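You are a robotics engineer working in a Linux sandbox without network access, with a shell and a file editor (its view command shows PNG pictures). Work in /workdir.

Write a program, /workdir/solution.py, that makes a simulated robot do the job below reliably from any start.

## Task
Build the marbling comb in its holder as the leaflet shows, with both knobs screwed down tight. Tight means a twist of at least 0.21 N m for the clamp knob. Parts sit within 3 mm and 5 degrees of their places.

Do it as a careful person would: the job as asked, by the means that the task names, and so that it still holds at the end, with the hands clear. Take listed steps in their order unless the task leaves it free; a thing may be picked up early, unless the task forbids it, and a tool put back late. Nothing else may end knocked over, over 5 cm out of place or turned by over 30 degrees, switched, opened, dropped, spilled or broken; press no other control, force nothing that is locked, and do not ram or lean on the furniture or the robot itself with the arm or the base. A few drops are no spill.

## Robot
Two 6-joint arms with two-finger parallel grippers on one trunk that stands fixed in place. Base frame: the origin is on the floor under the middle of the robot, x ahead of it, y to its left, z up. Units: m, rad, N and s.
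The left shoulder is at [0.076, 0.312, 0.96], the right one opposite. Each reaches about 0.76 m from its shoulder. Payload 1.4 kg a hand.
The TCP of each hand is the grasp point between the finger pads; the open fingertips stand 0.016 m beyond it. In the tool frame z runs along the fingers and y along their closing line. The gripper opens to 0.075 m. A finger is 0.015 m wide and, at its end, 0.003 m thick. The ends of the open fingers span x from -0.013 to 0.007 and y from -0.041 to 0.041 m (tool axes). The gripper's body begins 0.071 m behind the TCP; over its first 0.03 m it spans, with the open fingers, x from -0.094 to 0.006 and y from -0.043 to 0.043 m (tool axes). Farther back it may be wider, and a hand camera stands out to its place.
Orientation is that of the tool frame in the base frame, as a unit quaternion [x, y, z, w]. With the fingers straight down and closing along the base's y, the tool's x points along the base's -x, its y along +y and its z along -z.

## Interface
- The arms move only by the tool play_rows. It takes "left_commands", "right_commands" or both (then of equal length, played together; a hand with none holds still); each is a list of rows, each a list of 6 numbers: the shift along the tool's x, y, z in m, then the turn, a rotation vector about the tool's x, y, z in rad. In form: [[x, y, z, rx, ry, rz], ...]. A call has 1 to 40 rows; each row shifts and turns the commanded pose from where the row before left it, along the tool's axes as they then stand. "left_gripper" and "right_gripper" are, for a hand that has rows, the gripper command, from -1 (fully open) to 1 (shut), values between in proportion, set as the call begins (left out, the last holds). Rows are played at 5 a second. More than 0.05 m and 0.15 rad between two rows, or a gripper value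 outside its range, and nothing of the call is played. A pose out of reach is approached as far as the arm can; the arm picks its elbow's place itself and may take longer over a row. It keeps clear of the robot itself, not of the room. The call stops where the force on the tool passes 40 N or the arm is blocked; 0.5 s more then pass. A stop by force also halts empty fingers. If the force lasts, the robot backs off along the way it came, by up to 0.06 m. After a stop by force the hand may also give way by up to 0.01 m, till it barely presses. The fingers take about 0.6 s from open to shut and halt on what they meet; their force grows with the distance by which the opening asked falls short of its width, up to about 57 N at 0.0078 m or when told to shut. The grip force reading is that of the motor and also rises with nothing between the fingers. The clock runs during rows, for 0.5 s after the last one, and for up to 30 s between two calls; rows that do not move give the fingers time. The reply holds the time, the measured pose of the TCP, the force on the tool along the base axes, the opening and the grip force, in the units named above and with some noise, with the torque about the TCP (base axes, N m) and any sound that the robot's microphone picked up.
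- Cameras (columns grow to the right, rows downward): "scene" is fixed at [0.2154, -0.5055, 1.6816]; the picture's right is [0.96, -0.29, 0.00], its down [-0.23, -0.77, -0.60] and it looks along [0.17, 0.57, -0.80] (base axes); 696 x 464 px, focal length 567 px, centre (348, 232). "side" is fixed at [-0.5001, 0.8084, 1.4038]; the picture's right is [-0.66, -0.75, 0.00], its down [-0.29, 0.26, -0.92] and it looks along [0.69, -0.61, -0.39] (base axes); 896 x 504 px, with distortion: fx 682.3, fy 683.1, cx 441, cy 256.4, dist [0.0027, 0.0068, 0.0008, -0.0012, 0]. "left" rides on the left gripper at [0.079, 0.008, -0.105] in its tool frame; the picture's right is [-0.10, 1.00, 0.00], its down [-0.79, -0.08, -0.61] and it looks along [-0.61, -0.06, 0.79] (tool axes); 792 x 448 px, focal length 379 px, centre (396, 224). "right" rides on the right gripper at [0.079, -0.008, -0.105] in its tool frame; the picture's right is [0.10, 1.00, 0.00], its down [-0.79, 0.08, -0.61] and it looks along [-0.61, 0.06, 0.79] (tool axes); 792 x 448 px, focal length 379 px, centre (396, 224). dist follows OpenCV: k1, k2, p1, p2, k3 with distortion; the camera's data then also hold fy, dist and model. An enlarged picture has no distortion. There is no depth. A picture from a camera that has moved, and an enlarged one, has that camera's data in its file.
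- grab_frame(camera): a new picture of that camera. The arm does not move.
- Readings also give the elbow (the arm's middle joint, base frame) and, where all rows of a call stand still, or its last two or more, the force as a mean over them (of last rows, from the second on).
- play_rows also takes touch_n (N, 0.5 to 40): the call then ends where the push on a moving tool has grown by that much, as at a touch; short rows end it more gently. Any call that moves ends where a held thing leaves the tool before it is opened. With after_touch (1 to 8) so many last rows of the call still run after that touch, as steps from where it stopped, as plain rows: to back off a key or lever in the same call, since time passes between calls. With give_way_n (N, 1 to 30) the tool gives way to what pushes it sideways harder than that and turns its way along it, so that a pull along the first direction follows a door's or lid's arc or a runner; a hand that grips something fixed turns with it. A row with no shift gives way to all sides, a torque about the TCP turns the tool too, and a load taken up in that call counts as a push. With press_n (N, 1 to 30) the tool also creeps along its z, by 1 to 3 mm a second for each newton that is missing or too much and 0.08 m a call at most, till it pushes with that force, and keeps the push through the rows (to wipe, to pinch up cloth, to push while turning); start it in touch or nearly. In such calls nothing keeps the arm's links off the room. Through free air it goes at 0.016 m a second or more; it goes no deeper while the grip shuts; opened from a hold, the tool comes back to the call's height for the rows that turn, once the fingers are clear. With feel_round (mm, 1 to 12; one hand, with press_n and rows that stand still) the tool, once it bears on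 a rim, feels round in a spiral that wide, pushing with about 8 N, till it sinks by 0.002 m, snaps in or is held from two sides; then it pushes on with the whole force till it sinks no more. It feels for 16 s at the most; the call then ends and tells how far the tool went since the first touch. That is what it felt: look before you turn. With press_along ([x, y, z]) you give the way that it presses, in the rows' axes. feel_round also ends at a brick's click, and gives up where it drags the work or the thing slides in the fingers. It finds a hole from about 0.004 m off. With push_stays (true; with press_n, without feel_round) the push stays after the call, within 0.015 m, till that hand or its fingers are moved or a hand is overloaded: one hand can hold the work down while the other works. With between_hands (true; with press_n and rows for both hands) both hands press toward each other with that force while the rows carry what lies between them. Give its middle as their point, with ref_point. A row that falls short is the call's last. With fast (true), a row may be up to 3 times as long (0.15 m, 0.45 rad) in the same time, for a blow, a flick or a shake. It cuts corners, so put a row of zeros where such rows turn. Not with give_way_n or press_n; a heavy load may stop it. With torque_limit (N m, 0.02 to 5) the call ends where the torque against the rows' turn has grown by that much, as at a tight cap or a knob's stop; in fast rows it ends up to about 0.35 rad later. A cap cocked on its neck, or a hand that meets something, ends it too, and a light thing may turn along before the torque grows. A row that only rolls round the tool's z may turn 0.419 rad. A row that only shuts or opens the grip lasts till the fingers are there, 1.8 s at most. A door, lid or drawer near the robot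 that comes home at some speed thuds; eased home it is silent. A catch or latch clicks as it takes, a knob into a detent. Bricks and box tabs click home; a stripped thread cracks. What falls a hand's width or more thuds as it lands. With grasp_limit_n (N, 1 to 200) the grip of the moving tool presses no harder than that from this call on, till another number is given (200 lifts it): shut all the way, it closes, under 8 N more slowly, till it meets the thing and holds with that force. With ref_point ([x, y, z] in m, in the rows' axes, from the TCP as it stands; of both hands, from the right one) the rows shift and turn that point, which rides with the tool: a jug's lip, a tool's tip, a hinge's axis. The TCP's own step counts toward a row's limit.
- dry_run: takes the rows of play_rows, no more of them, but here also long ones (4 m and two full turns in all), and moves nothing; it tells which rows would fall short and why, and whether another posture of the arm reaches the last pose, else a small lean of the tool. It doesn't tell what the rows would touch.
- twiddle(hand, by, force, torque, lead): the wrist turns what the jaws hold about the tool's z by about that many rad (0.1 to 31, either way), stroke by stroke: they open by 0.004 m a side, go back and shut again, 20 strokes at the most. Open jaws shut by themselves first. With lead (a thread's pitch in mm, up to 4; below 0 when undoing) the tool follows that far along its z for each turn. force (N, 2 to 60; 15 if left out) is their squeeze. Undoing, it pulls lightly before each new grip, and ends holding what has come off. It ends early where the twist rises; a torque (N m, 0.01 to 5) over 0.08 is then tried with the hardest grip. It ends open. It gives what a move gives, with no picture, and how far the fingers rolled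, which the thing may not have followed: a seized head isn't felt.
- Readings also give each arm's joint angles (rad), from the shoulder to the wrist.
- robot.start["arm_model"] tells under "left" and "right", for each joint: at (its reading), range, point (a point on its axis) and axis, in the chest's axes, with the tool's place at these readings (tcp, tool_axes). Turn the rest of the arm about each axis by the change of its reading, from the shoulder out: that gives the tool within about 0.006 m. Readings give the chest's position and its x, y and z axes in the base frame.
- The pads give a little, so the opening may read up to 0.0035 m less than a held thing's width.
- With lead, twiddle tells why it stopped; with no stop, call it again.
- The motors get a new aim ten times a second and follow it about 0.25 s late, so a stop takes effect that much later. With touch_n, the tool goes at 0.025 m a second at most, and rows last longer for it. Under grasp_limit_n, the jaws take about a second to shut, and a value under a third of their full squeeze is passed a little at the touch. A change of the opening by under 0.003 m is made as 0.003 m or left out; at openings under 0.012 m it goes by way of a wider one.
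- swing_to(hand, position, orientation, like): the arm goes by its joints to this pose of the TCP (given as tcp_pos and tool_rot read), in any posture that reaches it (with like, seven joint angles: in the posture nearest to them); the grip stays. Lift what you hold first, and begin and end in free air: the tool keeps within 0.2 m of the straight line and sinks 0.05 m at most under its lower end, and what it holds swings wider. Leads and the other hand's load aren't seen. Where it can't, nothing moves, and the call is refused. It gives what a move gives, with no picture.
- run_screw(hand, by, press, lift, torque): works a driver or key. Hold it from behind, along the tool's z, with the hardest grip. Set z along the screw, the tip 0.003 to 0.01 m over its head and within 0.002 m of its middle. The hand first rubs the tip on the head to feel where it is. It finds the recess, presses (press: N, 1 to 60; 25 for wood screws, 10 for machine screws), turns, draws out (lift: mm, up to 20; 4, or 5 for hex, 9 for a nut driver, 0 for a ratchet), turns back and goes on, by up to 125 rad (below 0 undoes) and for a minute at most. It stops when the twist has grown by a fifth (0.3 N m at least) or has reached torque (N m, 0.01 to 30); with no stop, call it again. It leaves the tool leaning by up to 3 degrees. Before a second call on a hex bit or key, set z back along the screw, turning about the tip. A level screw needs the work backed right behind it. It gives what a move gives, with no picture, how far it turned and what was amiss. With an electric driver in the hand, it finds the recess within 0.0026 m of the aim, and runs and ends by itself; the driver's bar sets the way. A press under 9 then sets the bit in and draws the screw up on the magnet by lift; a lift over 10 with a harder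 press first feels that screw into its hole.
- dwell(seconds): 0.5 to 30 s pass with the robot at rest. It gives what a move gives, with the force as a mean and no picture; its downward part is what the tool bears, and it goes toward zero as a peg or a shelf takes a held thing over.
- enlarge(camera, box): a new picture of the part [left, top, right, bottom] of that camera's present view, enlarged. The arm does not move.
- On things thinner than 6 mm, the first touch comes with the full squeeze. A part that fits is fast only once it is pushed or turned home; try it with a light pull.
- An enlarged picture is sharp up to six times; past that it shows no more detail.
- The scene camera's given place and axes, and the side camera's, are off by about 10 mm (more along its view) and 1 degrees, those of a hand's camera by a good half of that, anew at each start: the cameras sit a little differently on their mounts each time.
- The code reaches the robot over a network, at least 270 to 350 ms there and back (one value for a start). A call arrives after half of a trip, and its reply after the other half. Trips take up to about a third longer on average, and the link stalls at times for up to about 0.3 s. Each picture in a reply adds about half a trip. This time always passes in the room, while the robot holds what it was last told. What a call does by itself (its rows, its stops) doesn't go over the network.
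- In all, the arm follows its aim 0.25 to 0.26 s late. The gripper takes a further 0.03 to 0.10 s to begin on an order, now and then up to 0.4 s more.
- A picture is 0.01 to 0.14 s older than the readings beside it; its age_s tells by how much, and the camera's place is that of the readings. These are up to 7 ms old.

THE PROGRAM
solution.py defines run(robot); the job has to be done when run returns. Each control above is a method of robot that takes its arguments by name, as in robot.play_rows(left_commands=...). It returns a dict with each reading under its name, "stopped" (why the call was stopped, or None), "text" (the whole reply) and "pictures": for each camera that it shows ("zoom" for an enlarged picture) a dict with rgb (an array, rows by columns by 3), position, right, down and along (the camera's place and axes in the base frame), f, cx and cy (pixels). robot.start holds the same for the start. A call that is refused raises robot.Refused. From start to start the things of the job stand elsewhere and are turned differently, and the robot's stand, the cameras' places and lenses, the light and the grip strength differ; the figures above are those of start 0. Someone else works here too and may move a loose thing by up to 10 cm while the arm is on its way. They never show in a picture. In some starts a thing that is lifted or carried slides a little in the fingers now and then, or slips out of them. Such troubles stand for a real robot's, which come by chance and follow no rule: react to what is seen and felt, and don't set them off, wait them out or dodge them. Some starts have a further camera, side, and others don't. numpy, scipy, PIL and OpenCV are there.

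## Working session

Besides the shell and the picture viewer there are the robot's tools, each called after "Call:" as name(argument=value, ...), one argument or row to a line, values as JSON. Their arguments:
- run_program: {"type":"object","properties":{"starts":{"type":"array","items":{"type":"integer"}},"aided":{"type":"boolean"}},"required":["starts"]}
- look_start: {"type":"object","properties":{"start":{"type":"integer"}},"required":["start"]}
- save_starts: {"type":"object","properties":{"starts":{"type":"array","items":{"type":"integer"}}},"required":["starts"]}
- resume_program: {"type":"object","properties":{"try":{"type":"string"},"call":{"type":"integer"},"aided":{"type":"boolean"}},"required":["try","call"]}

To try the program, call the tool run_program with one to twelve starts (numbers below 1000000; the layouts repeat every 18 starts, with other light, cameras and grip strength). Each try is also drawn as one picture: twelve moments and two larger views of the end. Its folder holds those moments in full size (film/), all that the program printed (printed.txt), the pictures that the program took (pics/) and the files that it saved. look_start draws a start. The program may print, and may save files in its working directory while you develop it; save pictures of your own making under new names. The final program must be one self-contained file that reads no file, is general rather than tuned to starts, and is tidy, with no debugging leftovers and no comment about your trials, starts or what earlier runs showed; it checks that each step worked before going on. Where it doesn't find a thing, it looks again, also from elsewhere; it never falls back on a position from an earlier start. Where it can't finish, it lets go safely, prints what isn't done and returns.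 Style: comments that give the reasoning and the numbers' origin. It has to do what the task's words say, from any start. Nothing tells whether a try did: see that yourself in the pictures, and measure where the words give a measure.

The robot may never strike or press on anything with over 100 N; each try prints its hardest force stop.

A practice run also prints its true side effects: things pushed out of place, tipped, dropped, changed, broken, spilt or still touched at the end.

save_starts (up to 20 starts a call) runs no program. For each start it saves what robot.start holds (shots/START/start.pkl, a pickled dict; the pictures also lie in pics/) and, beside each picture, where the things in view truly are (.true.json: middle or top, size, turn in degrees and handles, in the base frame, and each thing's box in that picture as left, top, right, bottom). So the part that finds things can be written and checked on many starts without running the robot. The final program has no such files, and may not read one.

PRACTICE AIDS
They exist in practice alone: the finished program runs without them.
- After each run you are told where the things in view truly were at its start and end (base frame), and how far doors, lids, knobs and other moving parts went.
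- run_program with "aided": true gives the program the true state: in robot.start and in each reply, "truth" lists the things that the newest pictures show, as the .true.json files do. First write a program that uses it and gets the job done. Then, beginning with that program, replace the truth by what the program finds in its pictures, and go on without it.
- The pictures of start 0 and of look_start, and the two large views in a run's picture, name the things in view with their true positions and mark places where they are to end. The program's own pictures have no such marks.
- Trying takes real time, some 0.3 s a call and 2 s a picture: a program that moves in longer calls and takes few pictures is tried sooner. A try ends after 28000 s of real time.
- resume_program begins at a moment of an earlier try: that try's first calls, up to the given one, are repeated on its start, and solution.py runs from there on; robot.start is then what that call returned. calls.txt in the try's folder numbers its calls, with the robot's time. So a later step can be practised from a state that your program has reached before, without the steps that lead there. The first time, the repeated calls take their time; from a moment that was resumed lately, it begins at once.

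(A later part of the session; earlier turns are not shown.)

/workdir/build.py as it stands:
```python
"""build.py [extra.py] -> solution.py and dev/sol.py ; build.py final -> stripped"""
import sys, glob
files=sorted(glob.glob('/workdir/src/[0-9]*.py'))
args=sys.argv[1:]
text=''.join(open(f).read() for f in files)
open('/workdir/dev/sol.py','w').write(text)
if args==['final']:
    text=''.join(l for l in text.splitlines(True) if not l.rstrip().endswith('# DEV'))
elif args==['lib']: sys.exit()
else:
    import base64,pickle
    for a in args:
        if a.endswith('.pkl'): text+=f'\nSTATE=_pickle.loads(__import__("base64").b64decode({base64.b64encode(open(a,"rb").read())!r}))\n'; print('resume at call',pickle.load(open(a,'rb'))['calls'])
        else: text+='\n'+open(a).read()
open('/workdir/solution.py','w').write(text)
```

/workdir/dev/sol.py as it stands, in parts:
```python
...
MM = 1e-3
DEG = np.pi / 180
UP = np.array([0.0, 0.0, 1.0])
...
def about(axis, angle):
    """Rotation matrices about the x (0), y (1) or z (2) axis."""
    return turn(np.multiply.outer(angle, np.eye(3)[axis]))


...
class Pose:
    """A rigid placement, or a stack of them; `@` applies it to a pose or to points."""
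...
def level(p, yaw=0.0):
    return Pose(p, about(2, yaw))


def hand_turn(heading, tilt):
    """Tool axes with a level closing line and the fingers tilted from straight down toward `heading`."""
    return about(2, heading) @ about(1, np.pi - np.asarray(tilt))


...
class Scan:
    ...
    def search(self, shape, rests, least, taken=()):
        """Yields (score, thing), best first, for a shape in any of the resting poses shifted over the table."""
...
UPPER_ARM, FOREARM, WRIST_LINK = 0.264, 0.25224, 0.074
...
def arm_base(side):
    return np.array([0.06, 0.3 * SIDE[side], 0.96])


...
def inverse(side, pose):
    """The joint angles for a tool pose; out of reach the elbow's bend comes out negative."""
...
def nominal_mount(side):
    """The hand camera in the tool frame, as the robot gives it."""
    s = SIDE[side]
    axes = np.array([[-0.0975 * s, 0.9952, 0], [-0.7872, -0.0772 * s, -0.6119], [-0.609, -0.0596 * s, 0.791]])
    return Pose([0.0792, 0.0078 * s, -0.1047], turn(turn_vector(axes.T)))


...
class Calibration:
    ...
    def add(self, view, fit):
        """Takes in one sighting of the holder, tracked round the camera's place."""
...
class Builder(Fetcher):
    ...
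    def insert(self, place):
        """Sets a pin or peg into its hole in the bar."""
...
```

```bash
cd /workdir; cat > dev/t44.py <<'EOF'
import re,glob,sys
sys.path.insert(0,'/workdir/dev')
from sol import *
import numpy as np
def links(side,q):
    leans=np.cumsum(q[1:4]); out=np.cumsum(np.sin(leans)*[UPPER_ARM,FOREARM,WRIST_LINK])+0.02; up=np.cumsum(np.cos(leans)*[UPPER_ARM,FOREARM,WRIST_LINK])
    return arm_base(side)+np.c_[out*np.cos(q[0]),out*np.sin(q[0]),up]
for f in sorted(glob.glob('/workdir/runs/02[01]_start*/log.txt')):
    L=open(f).read().split('\n'); seen=set()
    for i,l in enumerate(L):
        if l.startswith('STOP'):
            side=L[i-1].split()[1]
            t=' '.join(L[i:i+18])
            p=re.search(side+r'_tcp_pos: (\[.*?\])',t); r=re.search(side+r'_tool_rot: (\[.*?\])',t)
            if not p: continue
            P=Pose(eval(p[1]),Rotation.from_quat(eval(r[1])).as_matrix())
            if 'torque grew' in L[i-1] or 'touch' in L[i-1] or 'push' in L[i-1]: continue
            key=tuple(P.p.round(2))
            if key in seen: continue
            seen.add(key)
            q=inverse(side,P)
            print(f[14:25],side,L[i-1].split()[2],P.p,'q',q.round(2),'links',links(side,q)[1:].round(3).tolist(),'cam',(P@nominal_mount(side).p).round(3), L[i-1][150:230])
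print()
for f in sorted(glob.glob('/workdir/runs/02[01]_start*/log.txt')):
    L=open(f).read().split('\n')
    for i,l in enumerate(L):
        if l.startswith('face') and L[i+1].startswith('meeting'):
            v=[float(x) for x in re.findall(r'-?\d+\.?\d*',l)]; m=[float(x) for x in re.findall(r'-?\d+\.?\d*',L[i+1])]
            giver=L[i+2].split()[1]; side='left' if giver=='right' else 'right'
            took=[x for x in L[i:i+80] if x.startswith('took')][0]
            for roll in (-90,90):
                R=hand_turn(v[3]*DEG,90*DEG)@about(2,roll*DEG)
                if round(R[2,1])==v[4]: break
            T=level(m[:3],m[3]*DEG)@Pose(np.array(v[:3])*MM,R)@Pose(-0.05*UP)
            q=inverse(side,T)
            print(f[14:25],side,took,'q',q.round(2),'links',links(side,q)[1:].round(3).tolist(), (T@nominal_mount(side).p).round(3))
EOF
cd dev; python ../build.py lib >/dev/null 2>&1; cd ..; python build.py lib; python dev/t44.py
```

```text
020_start46 left 1309.7 [0.346  0.4564 0.9055] q [ 0.56  0.31  1.51  1.32 -0.35  1.08] links [[0.351, 0.484, 1.149], [0.352, 0.485, 1.075]] cam [0.264 0.529 0.978] 
020_start46 left 1311.1 [0.3441 0.4587 0.9052] q [ 0.57  0.29  1.53  1.3  -0.35  1.09] links [[0.346, 0.484, 1.149], [0.347, 0.485, 1.075]] cam [0.261 0.53  0.978] 
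020_start46 left 1312.5 [0.3428 0.4607 0.9049] q [ 0.58  0.29  1.53  1.3  -0.34  1.1 ] links [[0.345, 0.485, 1.149], [0.347, 0.486, 1.075]] cam [0.26  0.532 0.978] 
020_start46 left 1314.0 [0.3434 0.4475 0.9076] q [ 0.57  0.29  1.53  1.32 -0.4   1.08] links [[0.346, 0.484, 1.15], [0.346, 0.484, 1.076]] cam [0.259 0.522 0.975] ft hand): the arm was blocked (hand on something outside); the commanded pose is
020_start46 left 1320.5 [0.6208 0.0398 0.8402] q [-0.48  0.94  0.97  0.44  0.02  0.56] links [[0.478, 0.083, 1.034], [0.526, 0.059, 0.982]] cam [0.535 0.136 0.868] 
020_start46 left 1423.3 [0.312  0.4586 0.9097] q [ 0.79  0.03  1.88  1.04 -0.63  1.1 ] links [[0.247, 0.487, 1.141], [0.257, 0.498, 1.068]] cam [0.2   0.518 0.944] 
020_start46 left 1426.6 [0.3082 0.4545 0.9132] q [ 0.79  0.03  1.87  1.08 -0.65  1.09] links [[0.246, 0.49, 1.144], [0.255, 0.499, 1.071]] cam [0.196 0.514 0.947] nd): the arm was blocked (hand on something outside); the commanded pose is now 
020_start46 left 1435.3 [0.6134 0.0693 0.8308] q [-0.42  0.95  0.92  0.63 -0.12  0.83] links [[0.495, 0.108, 1.042], [0.536, 0.09, 0.983]] cam [0.556 0.177 0.879] 
020_start46 left 1448.8 [0.4047 0.4931 0.9217] q [0.37 0.69 0.93 1.69 0.08 1.34] links [[0.47, 0.458, 1.153], [0.459, 0.454, 1.08]] cam [0.386 0.561 1.033] 
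020_start46 left 1450.3 [0.3884 0.4844 0.9279] q [0.37 0.69 0.92 1.78 0.07 1.32] links [[0.47, 0.458, 1.156], [0.453, 0.452, 1.084]] cam [0.376 0.556 1.037] hand): the force on the tool passed its limit at 51 N (the readings are from aft
020_start46 left 1451.9 [0.4046 0.4922 0.9411] q [0.37 0.69 0.85 1.77 0.07 1.34] links [[0.47, 0.459, 1.173], [0.459, 0.455, 1.1]] cam [0.386 0.561 1.051] 
020_start46 right 1847.9 [ 0.4403 -0.0367  0.8003] q [ 0.58  0.76  1.25  0.89  0.29 -0.96] links [[0.42, -0.065, 1.043], [0.434, -0.056, 0.971]] cam [ 0.446 -0.148  0.87 ]  hand): the force on the tool changed by as much as was asked; the commanded pos
021_start54 right 455.2 [0.3147 0.2401 0.926 ] q [ 1.42  1.23  0.91 -0.71 -1.21 -1.57] links [[0.132, 0.176, 0.913], [0.143, 0.248, 0.924]] cam [0.229 0.141 0.918] 
021_start54 right 467.0 [0.3163 0.2399 0.927 ] q [ 1.42  1.23  0.91 -0.71 -1.21 -1.57] links [[0.133, 0.176, 0.914], [0.144, 0.248, 0.924]] cam [0.231 0.14  0.919] 
021_start54 right 797.7 [0.3747 0.186  0.919 ] q [ 1.28  1.07  1.32 -0.94 -0.96 -1.58] links [[0.182, 0.106, 0.902], [0.203, 0.176, 0.911]] cam [0.3   0.078 0.913] 
021_start55 right 374.9 [0.3621 0.1257 0.9127] q [ 1.26  0.9   1.71 -1.09 -0.9  -1.53] links [[0.168, 0.038, 0.907], [0.191, 0.108, 0.911]] cam [0.292 0.014 0.91 ] 
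021_start55 left 601.7 [0.6266 0.1891 0.8404] q [-0.2   0.84  1.08  0.51  0.01 -0.01] links [[0.504, 0.212, 1.051], [0.552, 0.202, 0.995]] cam [0.501 0.219 0.867] e force on the tool changed by as much as was asked; the commanded pose now lies
021_start56 right 129.1 [ 0.3096 -0.048   0.8031] q [ 0.98  0.42  1.88  0.55 -0.23 -0.7 ] links [[0.237, -0.038, 1.033], [0.249, -0.021, 0.962]] cam [ 0.288 -0.137  0.898]  hand): the force on the tool changed by as much as was asked; the commanded pos
021_start56 left 448.4 [ 0.3544 -0.1422  0.9065] q [-1.31  1.    1.45 -0.84  1.16  1.59] links [[0.164, -0.09, 0.909], [0.183, -0.161, 0.907]] cam [ 0.263 -0.049  0.92 ] 
021_start56 left 682.2 [ 0.352  -0.0928  0.9129] q [-1.29  0.91  1.65 -1.    1.21  1.63] links [[0.162, -0.052, 0.91], [0.183, -0.123, 0.91]] cam [ 0.254 -0.006  0.926] 
021_start58 right 994.5 [ 0.5688 -0.1937  0.863 ] q [ 0.26  0.56  1.53  0.27 -0.25  0.29] links [[0.426, -0.202, 1.061], [0.477, -0.188, 1.008]] cam [ 0.438 -0.187  0.876] (right hand): the held thing left the tool; the commanded pose is now the measur
021_start59 right 378.1 [ 0.3129 -0.0532  0.8052] q [ 0.99  0.42  1.9   0.53 -0.3  -0.68] links [[0.232, -0.039, 1.03], [0.244, -0.021, 0.96]] cam [ 0.283 -0.139  0.9  ]  hand): the force on the tool changed by as much as was asked; the commanded pos
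021_start61 right 275.3 [0.3227 0.1653 0.9166] q [ 1.38  0.97  1.51 -0.98 -1.08 -1.54] links [[0.136, 0.086, 0.91], [0.151, 0.158, 0.915]] cam [0.246 0.058 0.914] 
021_start61 right 600.0 [0.3939 0.1701 0.8963] q [ 1.25  1.14  1.21 -0.84 -1.08 -1.54] links [[0.199, 0.116, 0.891], [0.223, 0.186, 0.895]] cam [0.304 0.074 0.895] 
021_start63 right 588.8 [0.4943 0.0145 0.8004] q [ 0.56  1.02  0.8   1.02  0.42 -0.89] links [[0.475, -0.04, 1.038], [0.494, -0.029, 0.967]] cam [ 0.496 -0.106  0.853] : the held thing left the tool; the commanded pose is now the measured one
021_start65 left 799.6 [ 0.3088 -0.1391  0.9192] q [-1.4   0.95  1.53 -0.95  1.25  1.6 ] links [[0.125, -0.084, 0.914], [0.138, -0.157, 0.917]] cam [ 0.217 -0.045  0.925] 
021_start65 left 1116.0 [ 0.3265 -0.204   0.9235] q [-1.39  1.14  1.09 -0.72  1.25  1.63] links [[0.143, -0.152, 0.916], [0.156, -0.225, 0.92]] cam [ 0.233 -0.111  0.929] 
021_start67 left 996.5 [ 0.3438 -0.1499  0.9083] q [-1.33  0.96  1.54 -0.92  1.05  1.6 ] links [[0.154, -0.076, 0.908], [0.172, -0.148, 0.907]] cam [ 0.264 -0.046  0.919] 
021_start67 left 1260.5 [ 0.3769 -0.1376  0.9063] q [-1.26  1.02  1.43 -0.87  1.12  1.61] links [[0.183, -0.086, 0.905], [0.206, -0.157, 0.905]] cam [ 0.285 -0.044  0.918] 
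021_start69 left 326.4 [0.6255 0.0908 0.8489] q [-0.35  0.91  0.93  0.56 -0.02  0.06] links [[0.503, 0.137, 1.055], [0.55, 0.12, 1.001]] cam [0.51  0.149 0.872]  the force on the tool changed by as much as was asked; the commanded pose now l

021_start54 right took cork strip 4.0 0.0 q [ 1.37  1.25  0.93 -0.61 -1.2  -1.57] links [[0.155, 0.168, 0.899], [0.17, 0.241, 0.899]] [0.252 0.13  0.906]
021_start55 right took cork strip 4.0 0.0 q [ 1.25  0.91  1.73 -1.06 -0.92 -1.57] links [[0.17, 0.033, 0.902], [0.193, 0.103, 0.902]] [0.291 0.007 0.91 ]
021_start55 left took cork strip 4.0 3.0 q [-0.96  0.68  1.93 -1.04  0.8   1.57] links [[0.24, 0.043, 0.948], [0.282, -0.017, 0.948]] [0.362 0.095 0.956]
021_start55 right took clamp bar 40.0 39.9 q [ 1.35  0.93  1.59 -0.95 -1.33 -1.57] links [[0.142, 0.07, 0.913], [0.158, 0.142, 0.913]] [0.222 0.02  0.921]
021_start56 left took cork strip 4.0 0.0 q [-1.34  1.04  1.41 -0.88  1.16  1.57] links [[0.155, -0.097, 0.898], [0.172, -0.169, 0.898]] [ 0.254 -0.058  0.906]
021_start56 left took cork strip 4.0 0.0 q [-1.33  0.92  1.68 -1.02  1.22  1.57] links [[0.147, -0.05, 0.904], [0.165, -0.122, 0.904]] [ 0.239 -0.006  0.912]
021_start58 left took cork strip 4.0 3.1 q [-1.31  1.02  1.41 -0.86  1.12  1.57] links [[0.165, -0.095, 0.906], [0.184, -0.167, 0.906]] [ 0.268 -0.058  0.913]
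021_start58 left took clamp bar 40.0 39.6 q [-1.34  0.98  1.47 -0.88  1.06  1.57] links [[0.152, -0.089, 0.912], [0.169, -0.161, 0.912]] [ 0.262 -0.059  0.92 ]
021_start59 right took cork strip 4.0 3.2 q [ 1.27  1.02  1.44 -0.89 -1.11 -1.57] links [[0.182, 0.086, 0.903], [0.204, 0.156, 0.903]] [0.284 0.044 0.91 ]
021_start59 left took clamp bar 40.0 39.8 q [-1.42  0.99  1.45 -0.88  1.14  1.57] links [[0.122, -0.098, 0.91], [0.133, -0.171, 0.91]] [ 0.226 -0.07   0.918]
021_start61 right took cork strip 4.0 0.3 q [ 1.36  0.99  1.54 -0.95 -1.05 -1.57] links [[0.141, 0.078, 0.9], [0.156, 0.15, 0.9]] [0.253 0.052 0.907]
021_start63 left took cork strip 4.0 3.1 q [-0.87  0.91  1.65 -1.    0.17  1.57] links [[0.295, 0.02, 0.91], [0.343, -0.037, 0.91]] [0.47  0.018 0.918]
021_start63 left took clamp bar 40.0 39.6 q [-1.28  0.84  1.84 -1.11  1.21  1.57] links [[0.155, -0.016, 0.911], [0.176, -0.087, 0.911]] [0.246 0.032 0.919]
021_start65 left took cork strip 4.0 0.0 q [-1.36  0.99  1.53 -0.95  1.2   1.57] links [[0.141, -0.079, 0.898], [0.156, -0.151, 0.899]] [ 0.236 -0.039  0.906]
021_start66 left took cork strip 4.0 3.2 q [-1.04  0.91  1.73 -1.07  0.58  1.57] links [[0.238, -0.001, 0.9], [0.275, -0.064, 0.9]] [0.385 0.019 0.908]
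021_start66 right took clamp bar 40.0 39.8 q [ 0.91  0.8   1.72 -0.95 -0.68 -1.57] links [[0.279, -0.018, 0.939], [0.324, 0.04, 0.939]] [ 0.412 -0.066  0.947]
021_start67 left took cork strip 4.0 0.0 q [-1.35  0.98  1.55 -0.96  1.07  1.57] links [[0.146, -0.074, 0.901], [0.162, -0.146, 0.901]] [ 0.255 -0.044  0.909]
021_start69 left took cork strip 4.0 3.1 q [-0.86  0.88  1.67 -0.98  0.3   1.57] links [[0.299, 0.025, 0.918], [0.348, -0.031, 0.918]] [0.465 0.041 0.926]
021_start69 right took clamp bar 40.0 39.8 q [ 1.41  0.98  1.47 -0.88 -1.21 -1.57] links [[0.126, 0.095, 0.913], [0.138, 0.168, 0.913]] [0.222 0.059 0.921]
021_start70 left took cork strip 4.0 3.0 q [-1.19  0.89  1.72 -1.04  1.    1.57] links [[0.191, -0.027, 0.908], [0.219, -0.095, 0.908]] [0.303 0.014 0.916]
021_start70 right took clamp bar 40.0 40.0 q [ 1.36  1.    1.44 -0.87 -1.04 -1.57] links [[0.146, 0.096, 0.909], [0.162, 0.168, 0.909]] [0.259 0.07  0.917]
```

View /workdir/runs/021_start54/film.png

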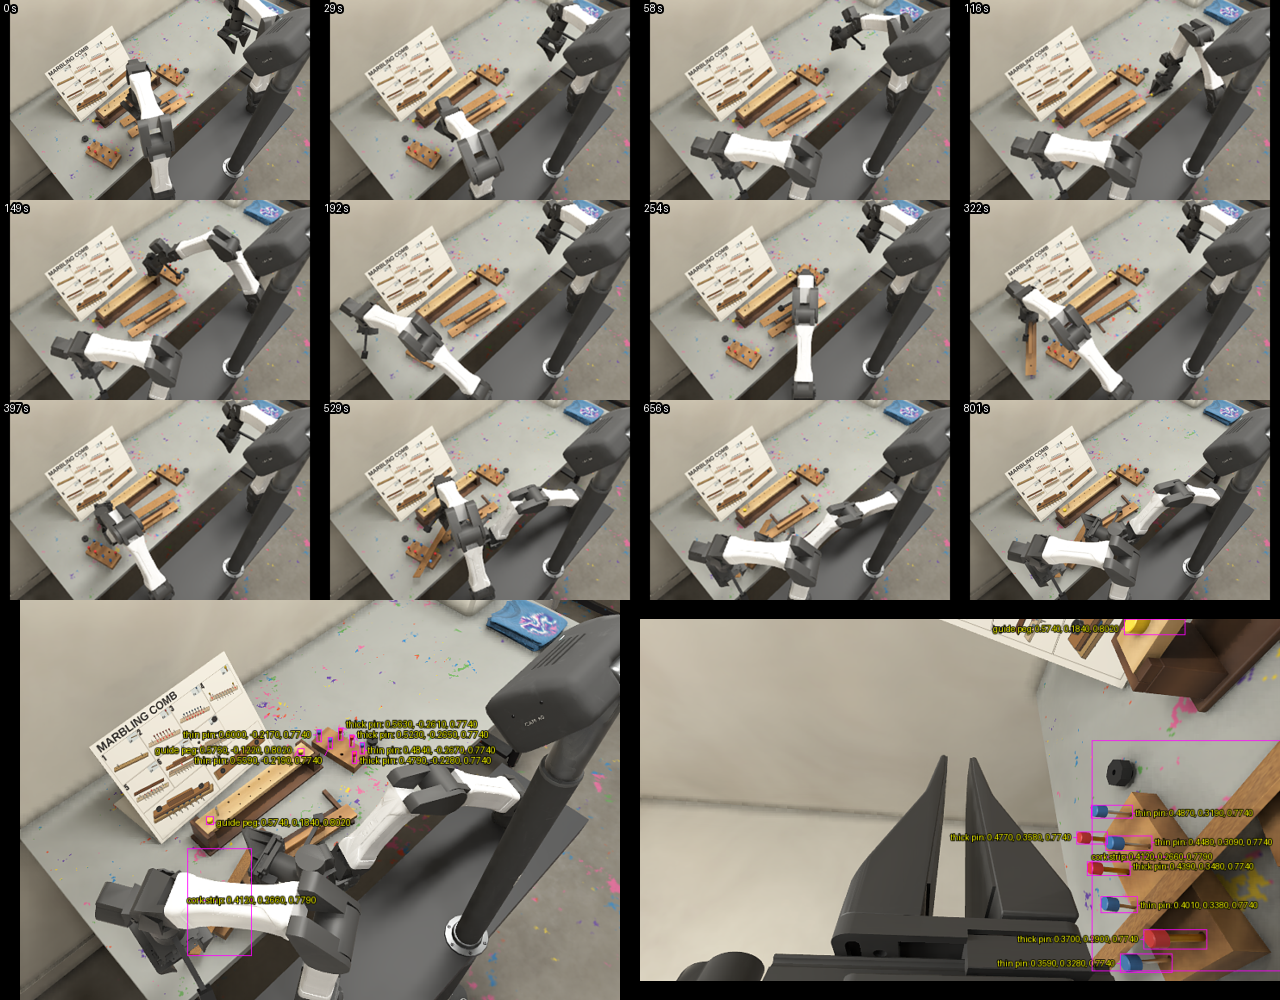

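```bash
cd /workdir; cat src/55_raking.py; for s in 70 66; do echo == $s; sed -n '/CHECKPOINT survey/,$p' runs/021_start$s/log.txt | grep -E "^(STEP|TROUBLE|inspect|took|rake|hover|candidate knob|view |ROOM|END)" | cut -c1-150 | tr -s ' ' | awk '/^view /{v=$2; next} {print v": "$0}' | head -70; done
```

```text
# ---------------------------------------------------------------- raking
# No grip reaches a part that lies behind the holder or more than about 0.64 m from an arm. The clamp bar does,
# held by the end of its handle and hung upright from a level hand. Its lower end is called the blade here; the
# blade's frame has its origin in the middle of the near lower edge, x pointing away from the hand and z up.

BLADE = grid((0, CLAMP_THICKNESS), np.linspace(-22, 22, 7), (0, 30, 60, 90)) * MM
Stroke = collections.namedtuple("Stroke", "score tool travel lift end")  # end: where the part should then be


def hung(holds):
    """The tool's pose in the blade's frame, with the end of the bar that is on the camera's side downward."""
    upright = np.array([[0, 0, -1], [1, 0, 0], [0, -1, 0]]) @ about(2, np.pi * (holds.R[0, 1] < 0))
    return Pose(STRIP_END * MM * UP, upright) @ holds.inv


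def girth(shape):
    return 16 * MM if shape is KNOB else shape.head + MM


class Fetcher(Handler):
    """Gets parts into a hand from wherever they lie."""

    def toil(self, thing, arms):
        """A function that tells how far a part would have to be raked from given points for one of the arms to take it easily."""
        xs, ys = np.arange(0.3, 0.9, 0.01), np.arange(-0.62, 0.62, 0.01)
        cells = grid(xs, ys, [self.table + 4 * MM])
        free = np.min([other.distance(cells) for other in self.things([thing])], 0)
        free = np.minimum(free, TABLE_SIDE - 0.04 - np.abs((self.holder.pose.inv @ cells)[:, 1]))
        toil = np.full(len(cells), 9.0)
        for arm in arms:
            out = (cells - arm.base)[:, :2]
            due = np.flatnonzero((norm(out) < 0.6) & (free > 0.03) & (norm(cells - thing.pose.p) < 0.4))
            tools = Pose(cells[due] + 0.014 * UP, hand_turn(bearing(out[due]), 40 * DEG))
            due = due[self.clearance(arm, tools, 0.04, [thing]) > 3 * MM]
            toil[due] = np.minimum(toil[due], 2 * (norm(out[due]) - 0.45).clip(0))  # the nearer, the more grips there are
        toll = 0.01 * np.interp(free - girth(thing.shape), (-0.012, 0, 0.015), (20, 2.5, 1))
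        toil, toll = (v.reshape(len(xs), -1) for v in (toil, toll))
        for _ in range(60):
            straight, slanting = (cv2.erode(toil, cv2.getStructuringElement(kind, (3, 3))) for kind in (cv2.MORPH_CROSS, cv2.MORPH_RECT))
            toil = np.minimum(toil, np.minimum(straight + toll, slanting + 1.41 * toll))
        return lambda points: map_coordinates(toil, (points[:, :2] - [xs[0], ys[0]]).T / 0.01, order=1, mode="nearest")

    def stroke(self, arm, holds, thing, toil, count=40000):
        """The best of many random strokes, with either face of the blade, or None."""
        low, high = (5, 13) if thing.shape is KNOB else (4, 7)  # mm: the blade must meet a head about its middle
        yaw, slant, lean, roll, aside, height, gap, length = RANDOM.uniform(
            [-2, -0.35, -0.2, -0.16, -0.012, low * MM, 0.008, 0.015], [2, 0.35, 0.1, 0.16, 0.012, high * MM, 0.04, 0.09], (count, 8)).T
        pushing = RANDOM.random(count) < 0.25
        way = about(2, yaw + slant + np.pi * ~pushing)[..., 0]
        lead = (girth(thing.shape) + gap) / np.cos(slant)
        touch = np.r_[thing.pose.p[:2], self.table] - way * lead[:, None] + np.outer(height, UP)
        blades = level(touch, yaw) @ Pose(R=about(1, lean) @ about(0, roll)) @ Pose(np.c_[-CLAMP_THICKNESS * MM * pushing, aside, 0 * aside])
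        travel, ends = way * (lead - girth(thing.shape) + length)[:, None], thing.pose.p + way * length[:, None]
        tools = blades @ hung(holds)
        leeway = np.minimum(arm.leeway(tools), arm.leeway(tools + travel))
        # Any stroke has some worth, as it turns a part that lies awkwardly.
        worth = (toil(thing.pose.p[None]) - toil(ends) + 0.01).clip(0) * (leeway / 0.15).clip(0, 1)
        worth *= 1 - 1.5 * slant ** 2 - 1500 * aside ** 2 - 6 * roll ** 2 - 2 * lean ** 2
        due = np.argsort(-worth)[:4000]
        due = due[worth[due] > 0]
        points, others = blades[due] @ BLADE, [other for other in self.things([thing]) if other.shape is not CLAMP]
        others = [other for other in others if other.distance(thing.pose.p[None])[0] < 0.16]
        gaps = np.minimum(points[..., 2].min(-1) - self.table + MM, thing.distance(points).min(-1) - 2 * MM)
        for share in (0, 0.25, 0.5, 0.75, 1):
            on = np.flatnonzero(gaps > 3 * MM)
            path = np.r_[thing.pose.p[:2], self.table + 4 * MM] + share * (ends[due[on]] - thing.pose.p)
            for other in others:
                gaps[on] = np.minimum(gaps[on], other.distance(points[on] + share * travel[due[on], None]).min(-1))
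                closest = min(girth(thing.shape) + 2 * MM, other.distance(np.r_[thing.pose.p[:2], self.table + 4 * MM][None])[0] - MM)
                gaps[on] *= other.distance(path) > closest
        worth = worth[due] * ((gaps - 3 * MM) / (4 * MM)).clip(0, 1)
        load, without = Thing(CLAMP, holds), [thing] + [other for other in self.loose if other.shape is CLAMP]
        order = np.argsort(-worth)[:min(500, np.sum(worth > 0))]
        for share in (0, 1):
            order = order[self.clearance(arm, tools[due[order]] + share * travel[due[order]], HANDLE_WIDTH * MM, without) > 3 * MM]
        for best in order[:30]:
            tool, lifts = tools[due[best]], np.array([0.035, 0.06, 0.09, 0.125])
            along = tool + np.outer((0, 0.5, 1), travel[due[best]])
            if self.clearance(arm, along, HANDLE_WIDTH * MM, without, load).min() > 2 * MM:
                # It comes straight down, and goes straight up again, from where it is well clear of all.
                above = along[::2][None] + lifts[:, None, None] * UP
                gaps = np.array([self.clearance(arm, poses, HANDLE_WIDTH * MM, without, load).min() for poses in above])
                gaps = np.minimum(gaps, 0.018) * (arm.leeway(above).min(-1) > 0.02) * np.cumprod(gaps > 2 * MM)
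                if gaps.max() > 0:
                    return Stroke(worth[best], tool, travel[due[best]], lifts[gaps.argmax()], ends[due[best]])
        return None

    def raking(self, thing, toil):
        """For each arm and grip on the clamp bar: how well it rakes a part. The longer the bar hangs, the better."""
        grips, scores, worths = GRIPS[CLAMP], self.movable(self.find(CLAMP)), {}
        for arm, score in zip(self.arms.values(), scores):
            for k in np.flatnonzero(score):
                tool = hung(grips.poses[k])
                kind = arm, round(tool.p[2] / 0.02), round(tool.R[2, 2], 1)
                if kind not in worths:
                    stroke = tool.p[2] > 0.16 and self.stroke(arm, grips.poses[k], thing, toil, 15000)
                    worths[kind] = min(1, 10 * stroke.score) * (tool.p[2] / 0.23) ** 2 if stroke else 0
                score[k] *= worths[kind]
        return scores

    def rake(self, thing, onward):
        """Rakes a part, stroke by stroke, until it can be taken well."""
        toil = self.toil(thing, [arm for arm, scores in zip(self.arms.values(), onward) if scores.any()])
        arm = self.fetch(self.find(CLAMP), self.raking(thing, toil))
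        for _ in range(10):
            stroke = self.stroke(arm, arm.load.pose, thing, toil)
            if stroke is None:
                break
            blade = hung(arm.load.pose).inv.p
            note("STROKE", arm.side, round(stroke.score, 3), (self.holder.pose.inv @ stroke.tool @ blade / MM + 71 * UP).round(), (stroke.travel / MM).round(), round(bearing(stroke.tool.R[:, 2]) / DEG), stroke.lift)  # DEV
            self.go(arm, stroke.tool + stroke.lift * UP, hold=1)
            self.descend(arm, stroke.tool, blade, 2 * MM)
            arm.shift(stroke.travel, pace=0.15, hold=2, touch_n=10)
            note("raked", ((arm.pose @ blade - stroke.tool @ blade - stroke.travel) / MM).round(1))  # DEV
            arm.shift(-5 * MM * unit(stroke.travel), hold=1)
            arm.rise(stroke.lift, pace=0.3)
            arm.check_load()
            thing.pose = thing.pose + (stroke.end - thing.pose.p) / 2
            self.inspect(arm, thing, arm.pose, arm.opening, norm(stroke.end - thing.pose.p) + 0.02)
            plan = self.plan(thing, onward)
            if plan and plan.score > 0.3:
                break
        self.put_away(arm)

    def fetch(self, thing, onward):
        """Gets a part into a hand, in a way that `onward` scores well. Returns the arm."""
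        may_rake = thing.shape in LYING and any(other.shape is CLAMP for other in self.loose)
        for _ in range(6):
            plan = self.plan(thing, onward)
            if plan:
                self.inspect(plan.arm, thing, plan.tool, plan.width + PLAY)
            else:
                self.inspect(self.nearest(thing), thing)
            plan = self.plan(thing, onward)
            if may_rake and not (plan and plan.score > 0.15):
                may_rake = False
                self.rake(thing, onward)
                continue
            if plan is None:
                raise Trouble(f"a {thing.shape.name} is out of reach")
            note("PLAN", thing.shape.name, plan.arm.side, round(plan.score, 2), plan.grip.inv.p / MM, (turn_vector(plan.grip.R) / DEG).round(), plan.stop and plan.stop.p)  # DEV
            self.take(thing, plan)
            if plan.stop is None:
                return plan.arm
            thing = self.set_down(plan.arm, plan.stop)
        raise Trouble(f"a {thing.shape.name} does not stay as it is set down")
== 70
: STEP 13 guide peg 69.8 33
20: inspect guide peg 0.97 271 0.65 [-1. 1.3 0.2 0.9 -0.3 1. ] at [ -62.7 -135.3 7.2]
21: hover 0.94 243 [-0.8 1.7 0.2] [ 0.9 -1.8 -2.1]
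21: took guide peg 16.0 14.7
22: inspect guide peg 0.42 140 0.4 [ 5.4 0.6 0.1 -1.5 1.9 -91.7] at [-232.7 -254.2 7.6]
22: TROUBLE a guide peg is not where it was persist:2317/insert:2030/fetch_for:1949/fetch:1900/inspect:1628
33: candidate knob 0.7 0.8 377 [ 92. -11. -60.] 16
33: candidate knob 0.63 0.64 220 [ 45. 260. -58.] 12
33: candidate knob 0.47 0.38 150 [ -3. 251. -33.] -8
34: inspect guide peg 0.99 282 0.66 [-2.7 -1.3 1.4 0.4 0. -0.3] at [-235.8 -257.8 7.9]
35: hover 0.93 292 [-0.3 0.1 1. ] [-0.2 -0.6 0.9]
35: took guide peg 16.0 14.7
40: STEP 14 guide peg 227.7 60
41: inspect guide peg 0.95 212 0.61 [ 4.1 1. -0. 2. 1.9 -5.6] at [-260.2 227.6 6.1]
42: hover 0.92 262 [ 0.1 -0.7 -0.1] [-1.3 0.5 -0.7]
42: took guide peg 16.0 15.0
47: STEP 15 cork strip 269.5 65
48: inspect knob 0.94 198 0.95 [ 3.4 3. 1.5 0.1 -0.3 -10. ] at [95.7 -7.9 12.5]
49: inspect clamp bar 0.91 324 0.55 [ 2.2 -0.7 3.2 -0.5 0. -2.6] at [-192.6 -0.6 24.4]
50: hover 0.86 77 [-0.2 0.1 2.1] [-0.5 -1. 0.4]
50: took clamp bar 18.0 17.7
51: inspect clamp bar 0.87 352 0.62 [ 0.5 -0.3 0.1 -0.1 -0.2 0.2] at [-195.5 47.2 24.1]
52: hover 0.74 67 [-0.8 0.6 1.4] [-0.5 0.2 -1.1]
52: took clamp bar 18.0 17.5
52: raked [-1.6 0.2 -1. ]
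53: inspect knob 0.15 18 0.45 [ -8.9 36.7 0.4 0.1 -0.1 110.7] at [78. 70. 12.9]
53: TROUBLE a knob is not where it was persist:2317/bring_knobs_near:2162/fetch:1906/rake:1888/inspect:1628
63: candidate knob 0.59 0.63 723 [ 49. 261. -60.] 18
63: candidate knob 0.47 0.62 231 [ 61. 71. -58.] 16
63: candidate knob 0.36 0.31 146 [-255. 509. -31.] -3
63: candidate knob 0.33 0.49 241 [ 11. 70. -34.] -3
64: inspect knob 0.95 228 0.8 [ 4.2 -0.6 0.3 0.7 0.4 30.2] at [ 52.8 260.5 11.5]
65: hover 0.93 233 [-0.1 -0.1 -0. ] [ 0.3 -0.5 -0.7]
65: took knob 29.6 30.5
66: inspect knob 0.39 95 0.64 [ 5.5 7.8 -1.1 0. 0.1 -1.1] at [65.9 79.3 11.5]
66: TROUBLE a knob is not where it was persist:2317/bring_knobs_near:2162/fetch:1902/inspect:1628
76: candidate knob 0.74 0.67 826 [-89. 345. -60.] -7
76: candidate knob 0.58 0.79 447 [ 68. 73. -60.] 19
76: candidate knob 0.42 0.33 396 [-117. 331. -33.] -1
76: candidate knob 0.4 0.41 325 [202. 169. -34.] -7
76: candidate knob 0.38 0.46 352 [219. 140. -59.] 21
77: inspect knob 0.37 77 0.8 [-1.4 6. -1.6 0.6 -0.2 36.9] at [66.2 78.6 9.3]
77: TROUBLE a knob is not where it was persist:2317/bring_knobs_near:2162/fetch:1902/inspect:1628
87: candidate knob 0.84 0.46 516 [-93. 345. -60.] 24
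87: candidate knob 0.63 0.72 274 [ 65. 73. -60.] 3
87: candidate knob 0.38 0.49 511 [219. 171. -33.] 4
87: candidate knob 0.37 0.25 282 [-112. 345. -33.] -2
87: candidate knob 0.31 0.33 123 [ 57. 107. -32.] -13
87: candidate knob 0.27 0.17 185 [-123. 369. -35.] -1
88: inspect knob 0.1 23 0.52 [-2.8 0.2 -0.4 0.5 0.1 29.5] at [216. 170.9 38.1]
88: TROUBLE a knob is not where it was persist:2317/bring_knobs_near:2162/fetch:1902/inspect:1628
98: candidate knob 0.83 0.61 1227 [-89. 345. -61.] -5
98: candidate knob 0.56 0.68 190 [ 57. 18. -33.] 5
98: candidate knob 0.47 0.66 394 [ 67. 71. -58.] -8
98: candidate knob 0.46 0.35 691 [-109. 342. -33.] -3
98: candidate knob 0.4 0.72 320 [ 48. 45. -57.] 12
98: candidate knob 0.35 0.54 122 [ 47. -10. -34.] -6
98: candidate knob 0.33 0.46 260 [ 221. -229. -32.] -10
99: inspect knob 0.0 0 0.0 [ 0. 0. 0. -0.1 0.5 22.5] at [57.2 17.6 37.5]
99: TROUBLE a knob is not where it was persist:2317/bring_knobs_near:2162/fetch:1902/inspect:1628
109: candidate knob 0.69 0.49 669 [-92. 345. -60.] 22
109: candidate knob 0.65 0.87 277 [ 67. 71. -60.] 19
109: candidate knob 0.59 0.53 123 [ 51. 97. -36.] -16
109: candidate knob 0.32 0.46 225 [220. 173. -34.] -6
109: candidate knob 0.32 0.32 392 [-104. 349. -35.] -4
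109: candidate knob 0.31 0.2 140 [-270. -448. -32.] -3
109: candidate knob 0.3 0.29 210 [-270. -478. -33.] -3
109: candidate knob 0.28 0.41 252 [142. 208. -58.] 27
110: inspect knob 0.37 70 0.67 [ 8.2 8.2 -1.4 0.1 0.5 -11.2] at [ 59.3 105.4 33.9]
110: TROUBLE a knob is not where it was persist:2317/bring_knobs_near:2162/fetch:1902/inspect:1628
== 66
: STEP 13 guide peg 68.7 30
20: inspect guide peg 0.98 279 0.44 [-0.8 0.6 0.8 -0.6 -0.2 -1.9] at [-258.6 -60.8 7.4]
21: hover 0.95 297 [ 2. -1.1 0.8] [-0.1 -1.6 0.9]
21: took guide peg 16.0 14.6
27: STEP 14 guide peg 139.0 36
28: inspect guide peg 0.94 259 0.43 [ 1. 1.3 -1.8 -0.3 -0.6 -1.6] at [-119.3 372.8 6.4]
29: hover 0.97 270 [-0.3 -1. -1. ] [ 0.9 0.8 -2.3]
29: took guide peg 16.0 14.6
30: inspect guide peg 0.99 203 0.51 [-3.7 -4.5 -0.8 0.4 -0.4 2.9] at [-166.5 385.3 6.7]
31: hover 0.99 256 [ 0.6 1.8 -0.8] [1.7 1. 1.5]
31: took guide peg 16.0 14.9
37: STEP 15 cork strip 222.7 48
38: inspect knob 0.94 208 0.98 [-0.1 -2. -1.3 0.3 -1. 13.6] at [ 0.3 -300.4 11.2]
39: hover 0.32 72 [ 3.3 -1.2 2.6] [2.2 2. 0.2]
39: took knob 29.6 0.0
39: TROUBLE the right fingers missed a knob persist:2317/bring_knobs_near:2162/fetch:1911/take:1680/grasp:1650
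49: candidate knob 0.75 0.48 482 [ -47. -340. -58.] -1
49: candidate knob 0.61 0.35 281 [ -68. -343. -33.] -1
49: candidate knob 0.6 0.64 722 [ -9. 408. -58.] 1
49: candidate knob 0.35 0.47 384 [116. 262. -34.] 3
50: inspect knob 0.98 246 0.87 [ 6.9 3. -3.1 -0.2 -0.5 25.7] at [ -1.8 411.5 9.5]
51: hover 0.95 222 [ 0.5 1.7 -0.4] [ 0.4 -2.3 -0.6]
52: hover 0.94 220 [-0.2 0.1 0.1] [-1.7 0.3 -0.4]
52: took knob 29.6 29.2
53: inspect knob 0.95 208 0.98 [ 6.4 0.2 -1.6 -0.5 0.9 13.7] at [ -41.1 -339.6 11.2]
54: hover 0.94 204 [0.3 0.1 0.1] [-2.5 0.2 -0.6]
54: took knob 29.6 29.2
55: inspect cork strip 0.99 296 0.97 [ 5.2 -0.3 1. -0.4 0.2 -0.1] at [-112. -41.3 16. ]
56: hover 0.97 31 [-1.2 0.1 -1.1] [-0.1 1.1 -3.3]
56: took cork strip 44.0 43.3
56: took cork strip 4.0 3.2
68: TROUBLE a cork strip does not seem to sit in its place persist:2317/lay:2151/confirm:2020
70: STEP 16 clamp bar 464.5 77
71: inspect clamp bar 0.9 220 0.37 [ 4.5 -6. 1.8 -0.5 -0.5 0.2] at [-189.9 -40. 24.4]
72: hover 0.9 168 [0.4 1.3 0.5] [-3.6 -0.6 -1.1]
72: took clamp bar 18.0 17.6
72: took clamp bar 40.0 39.8
84: STEP 17 knob 558.1 84
85: inspect knob 0.94 232 0.98 [ 0.1 0.6 -0.9 -0.3 0. 0.2] at [ -13. -329.4 11.1]
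86: hover 0.98 227 [0.2 0.1 0.4] [ 0.2 0.1 -0.6]
86: took knob 29.6 29.2
90: ROOM right 55 -40 53
91: took knob 31.0 29.2
91: took knob 31.0 29.3
91: took knob 31.0 29.3
91: took knob 31.0 29.3
91: took knob 31.0 29.6
92: took knob 31.0 29.6
92: took knob 31.0 29.5
92: took knob 31.0 29.4
92: took knob 31.0 29.3
92: took knob 31.0 29.3
92: took knob 31.0 29.3
93: took knob 31.0 29.5
93: took knob 31.0 29.4
93: took knob 31.0 29.6
93: took knob 31.0 29.6
93: took knob 31.0 29.4
93: took knob 31.0 29.5
94: took knob 31.0 29.5
94: took knob 31.0 29.5
94: took knob 31.0 29.4
94: took knob 31.0 29.3
94: took knob 31.0 29.3
94: took knob 31.0 29.3
95: took knob 31.0 29.4
95: took knob 31.0 29.3
95: took knob 31.0 29.3
96: STEP 18 knob 1084.2 98
97: inspect knob 0.94 233 0.98 [-0.9 0.6 -3. 0.1 -0.1 0.7] at [-58.9 405.6 9. ]
```

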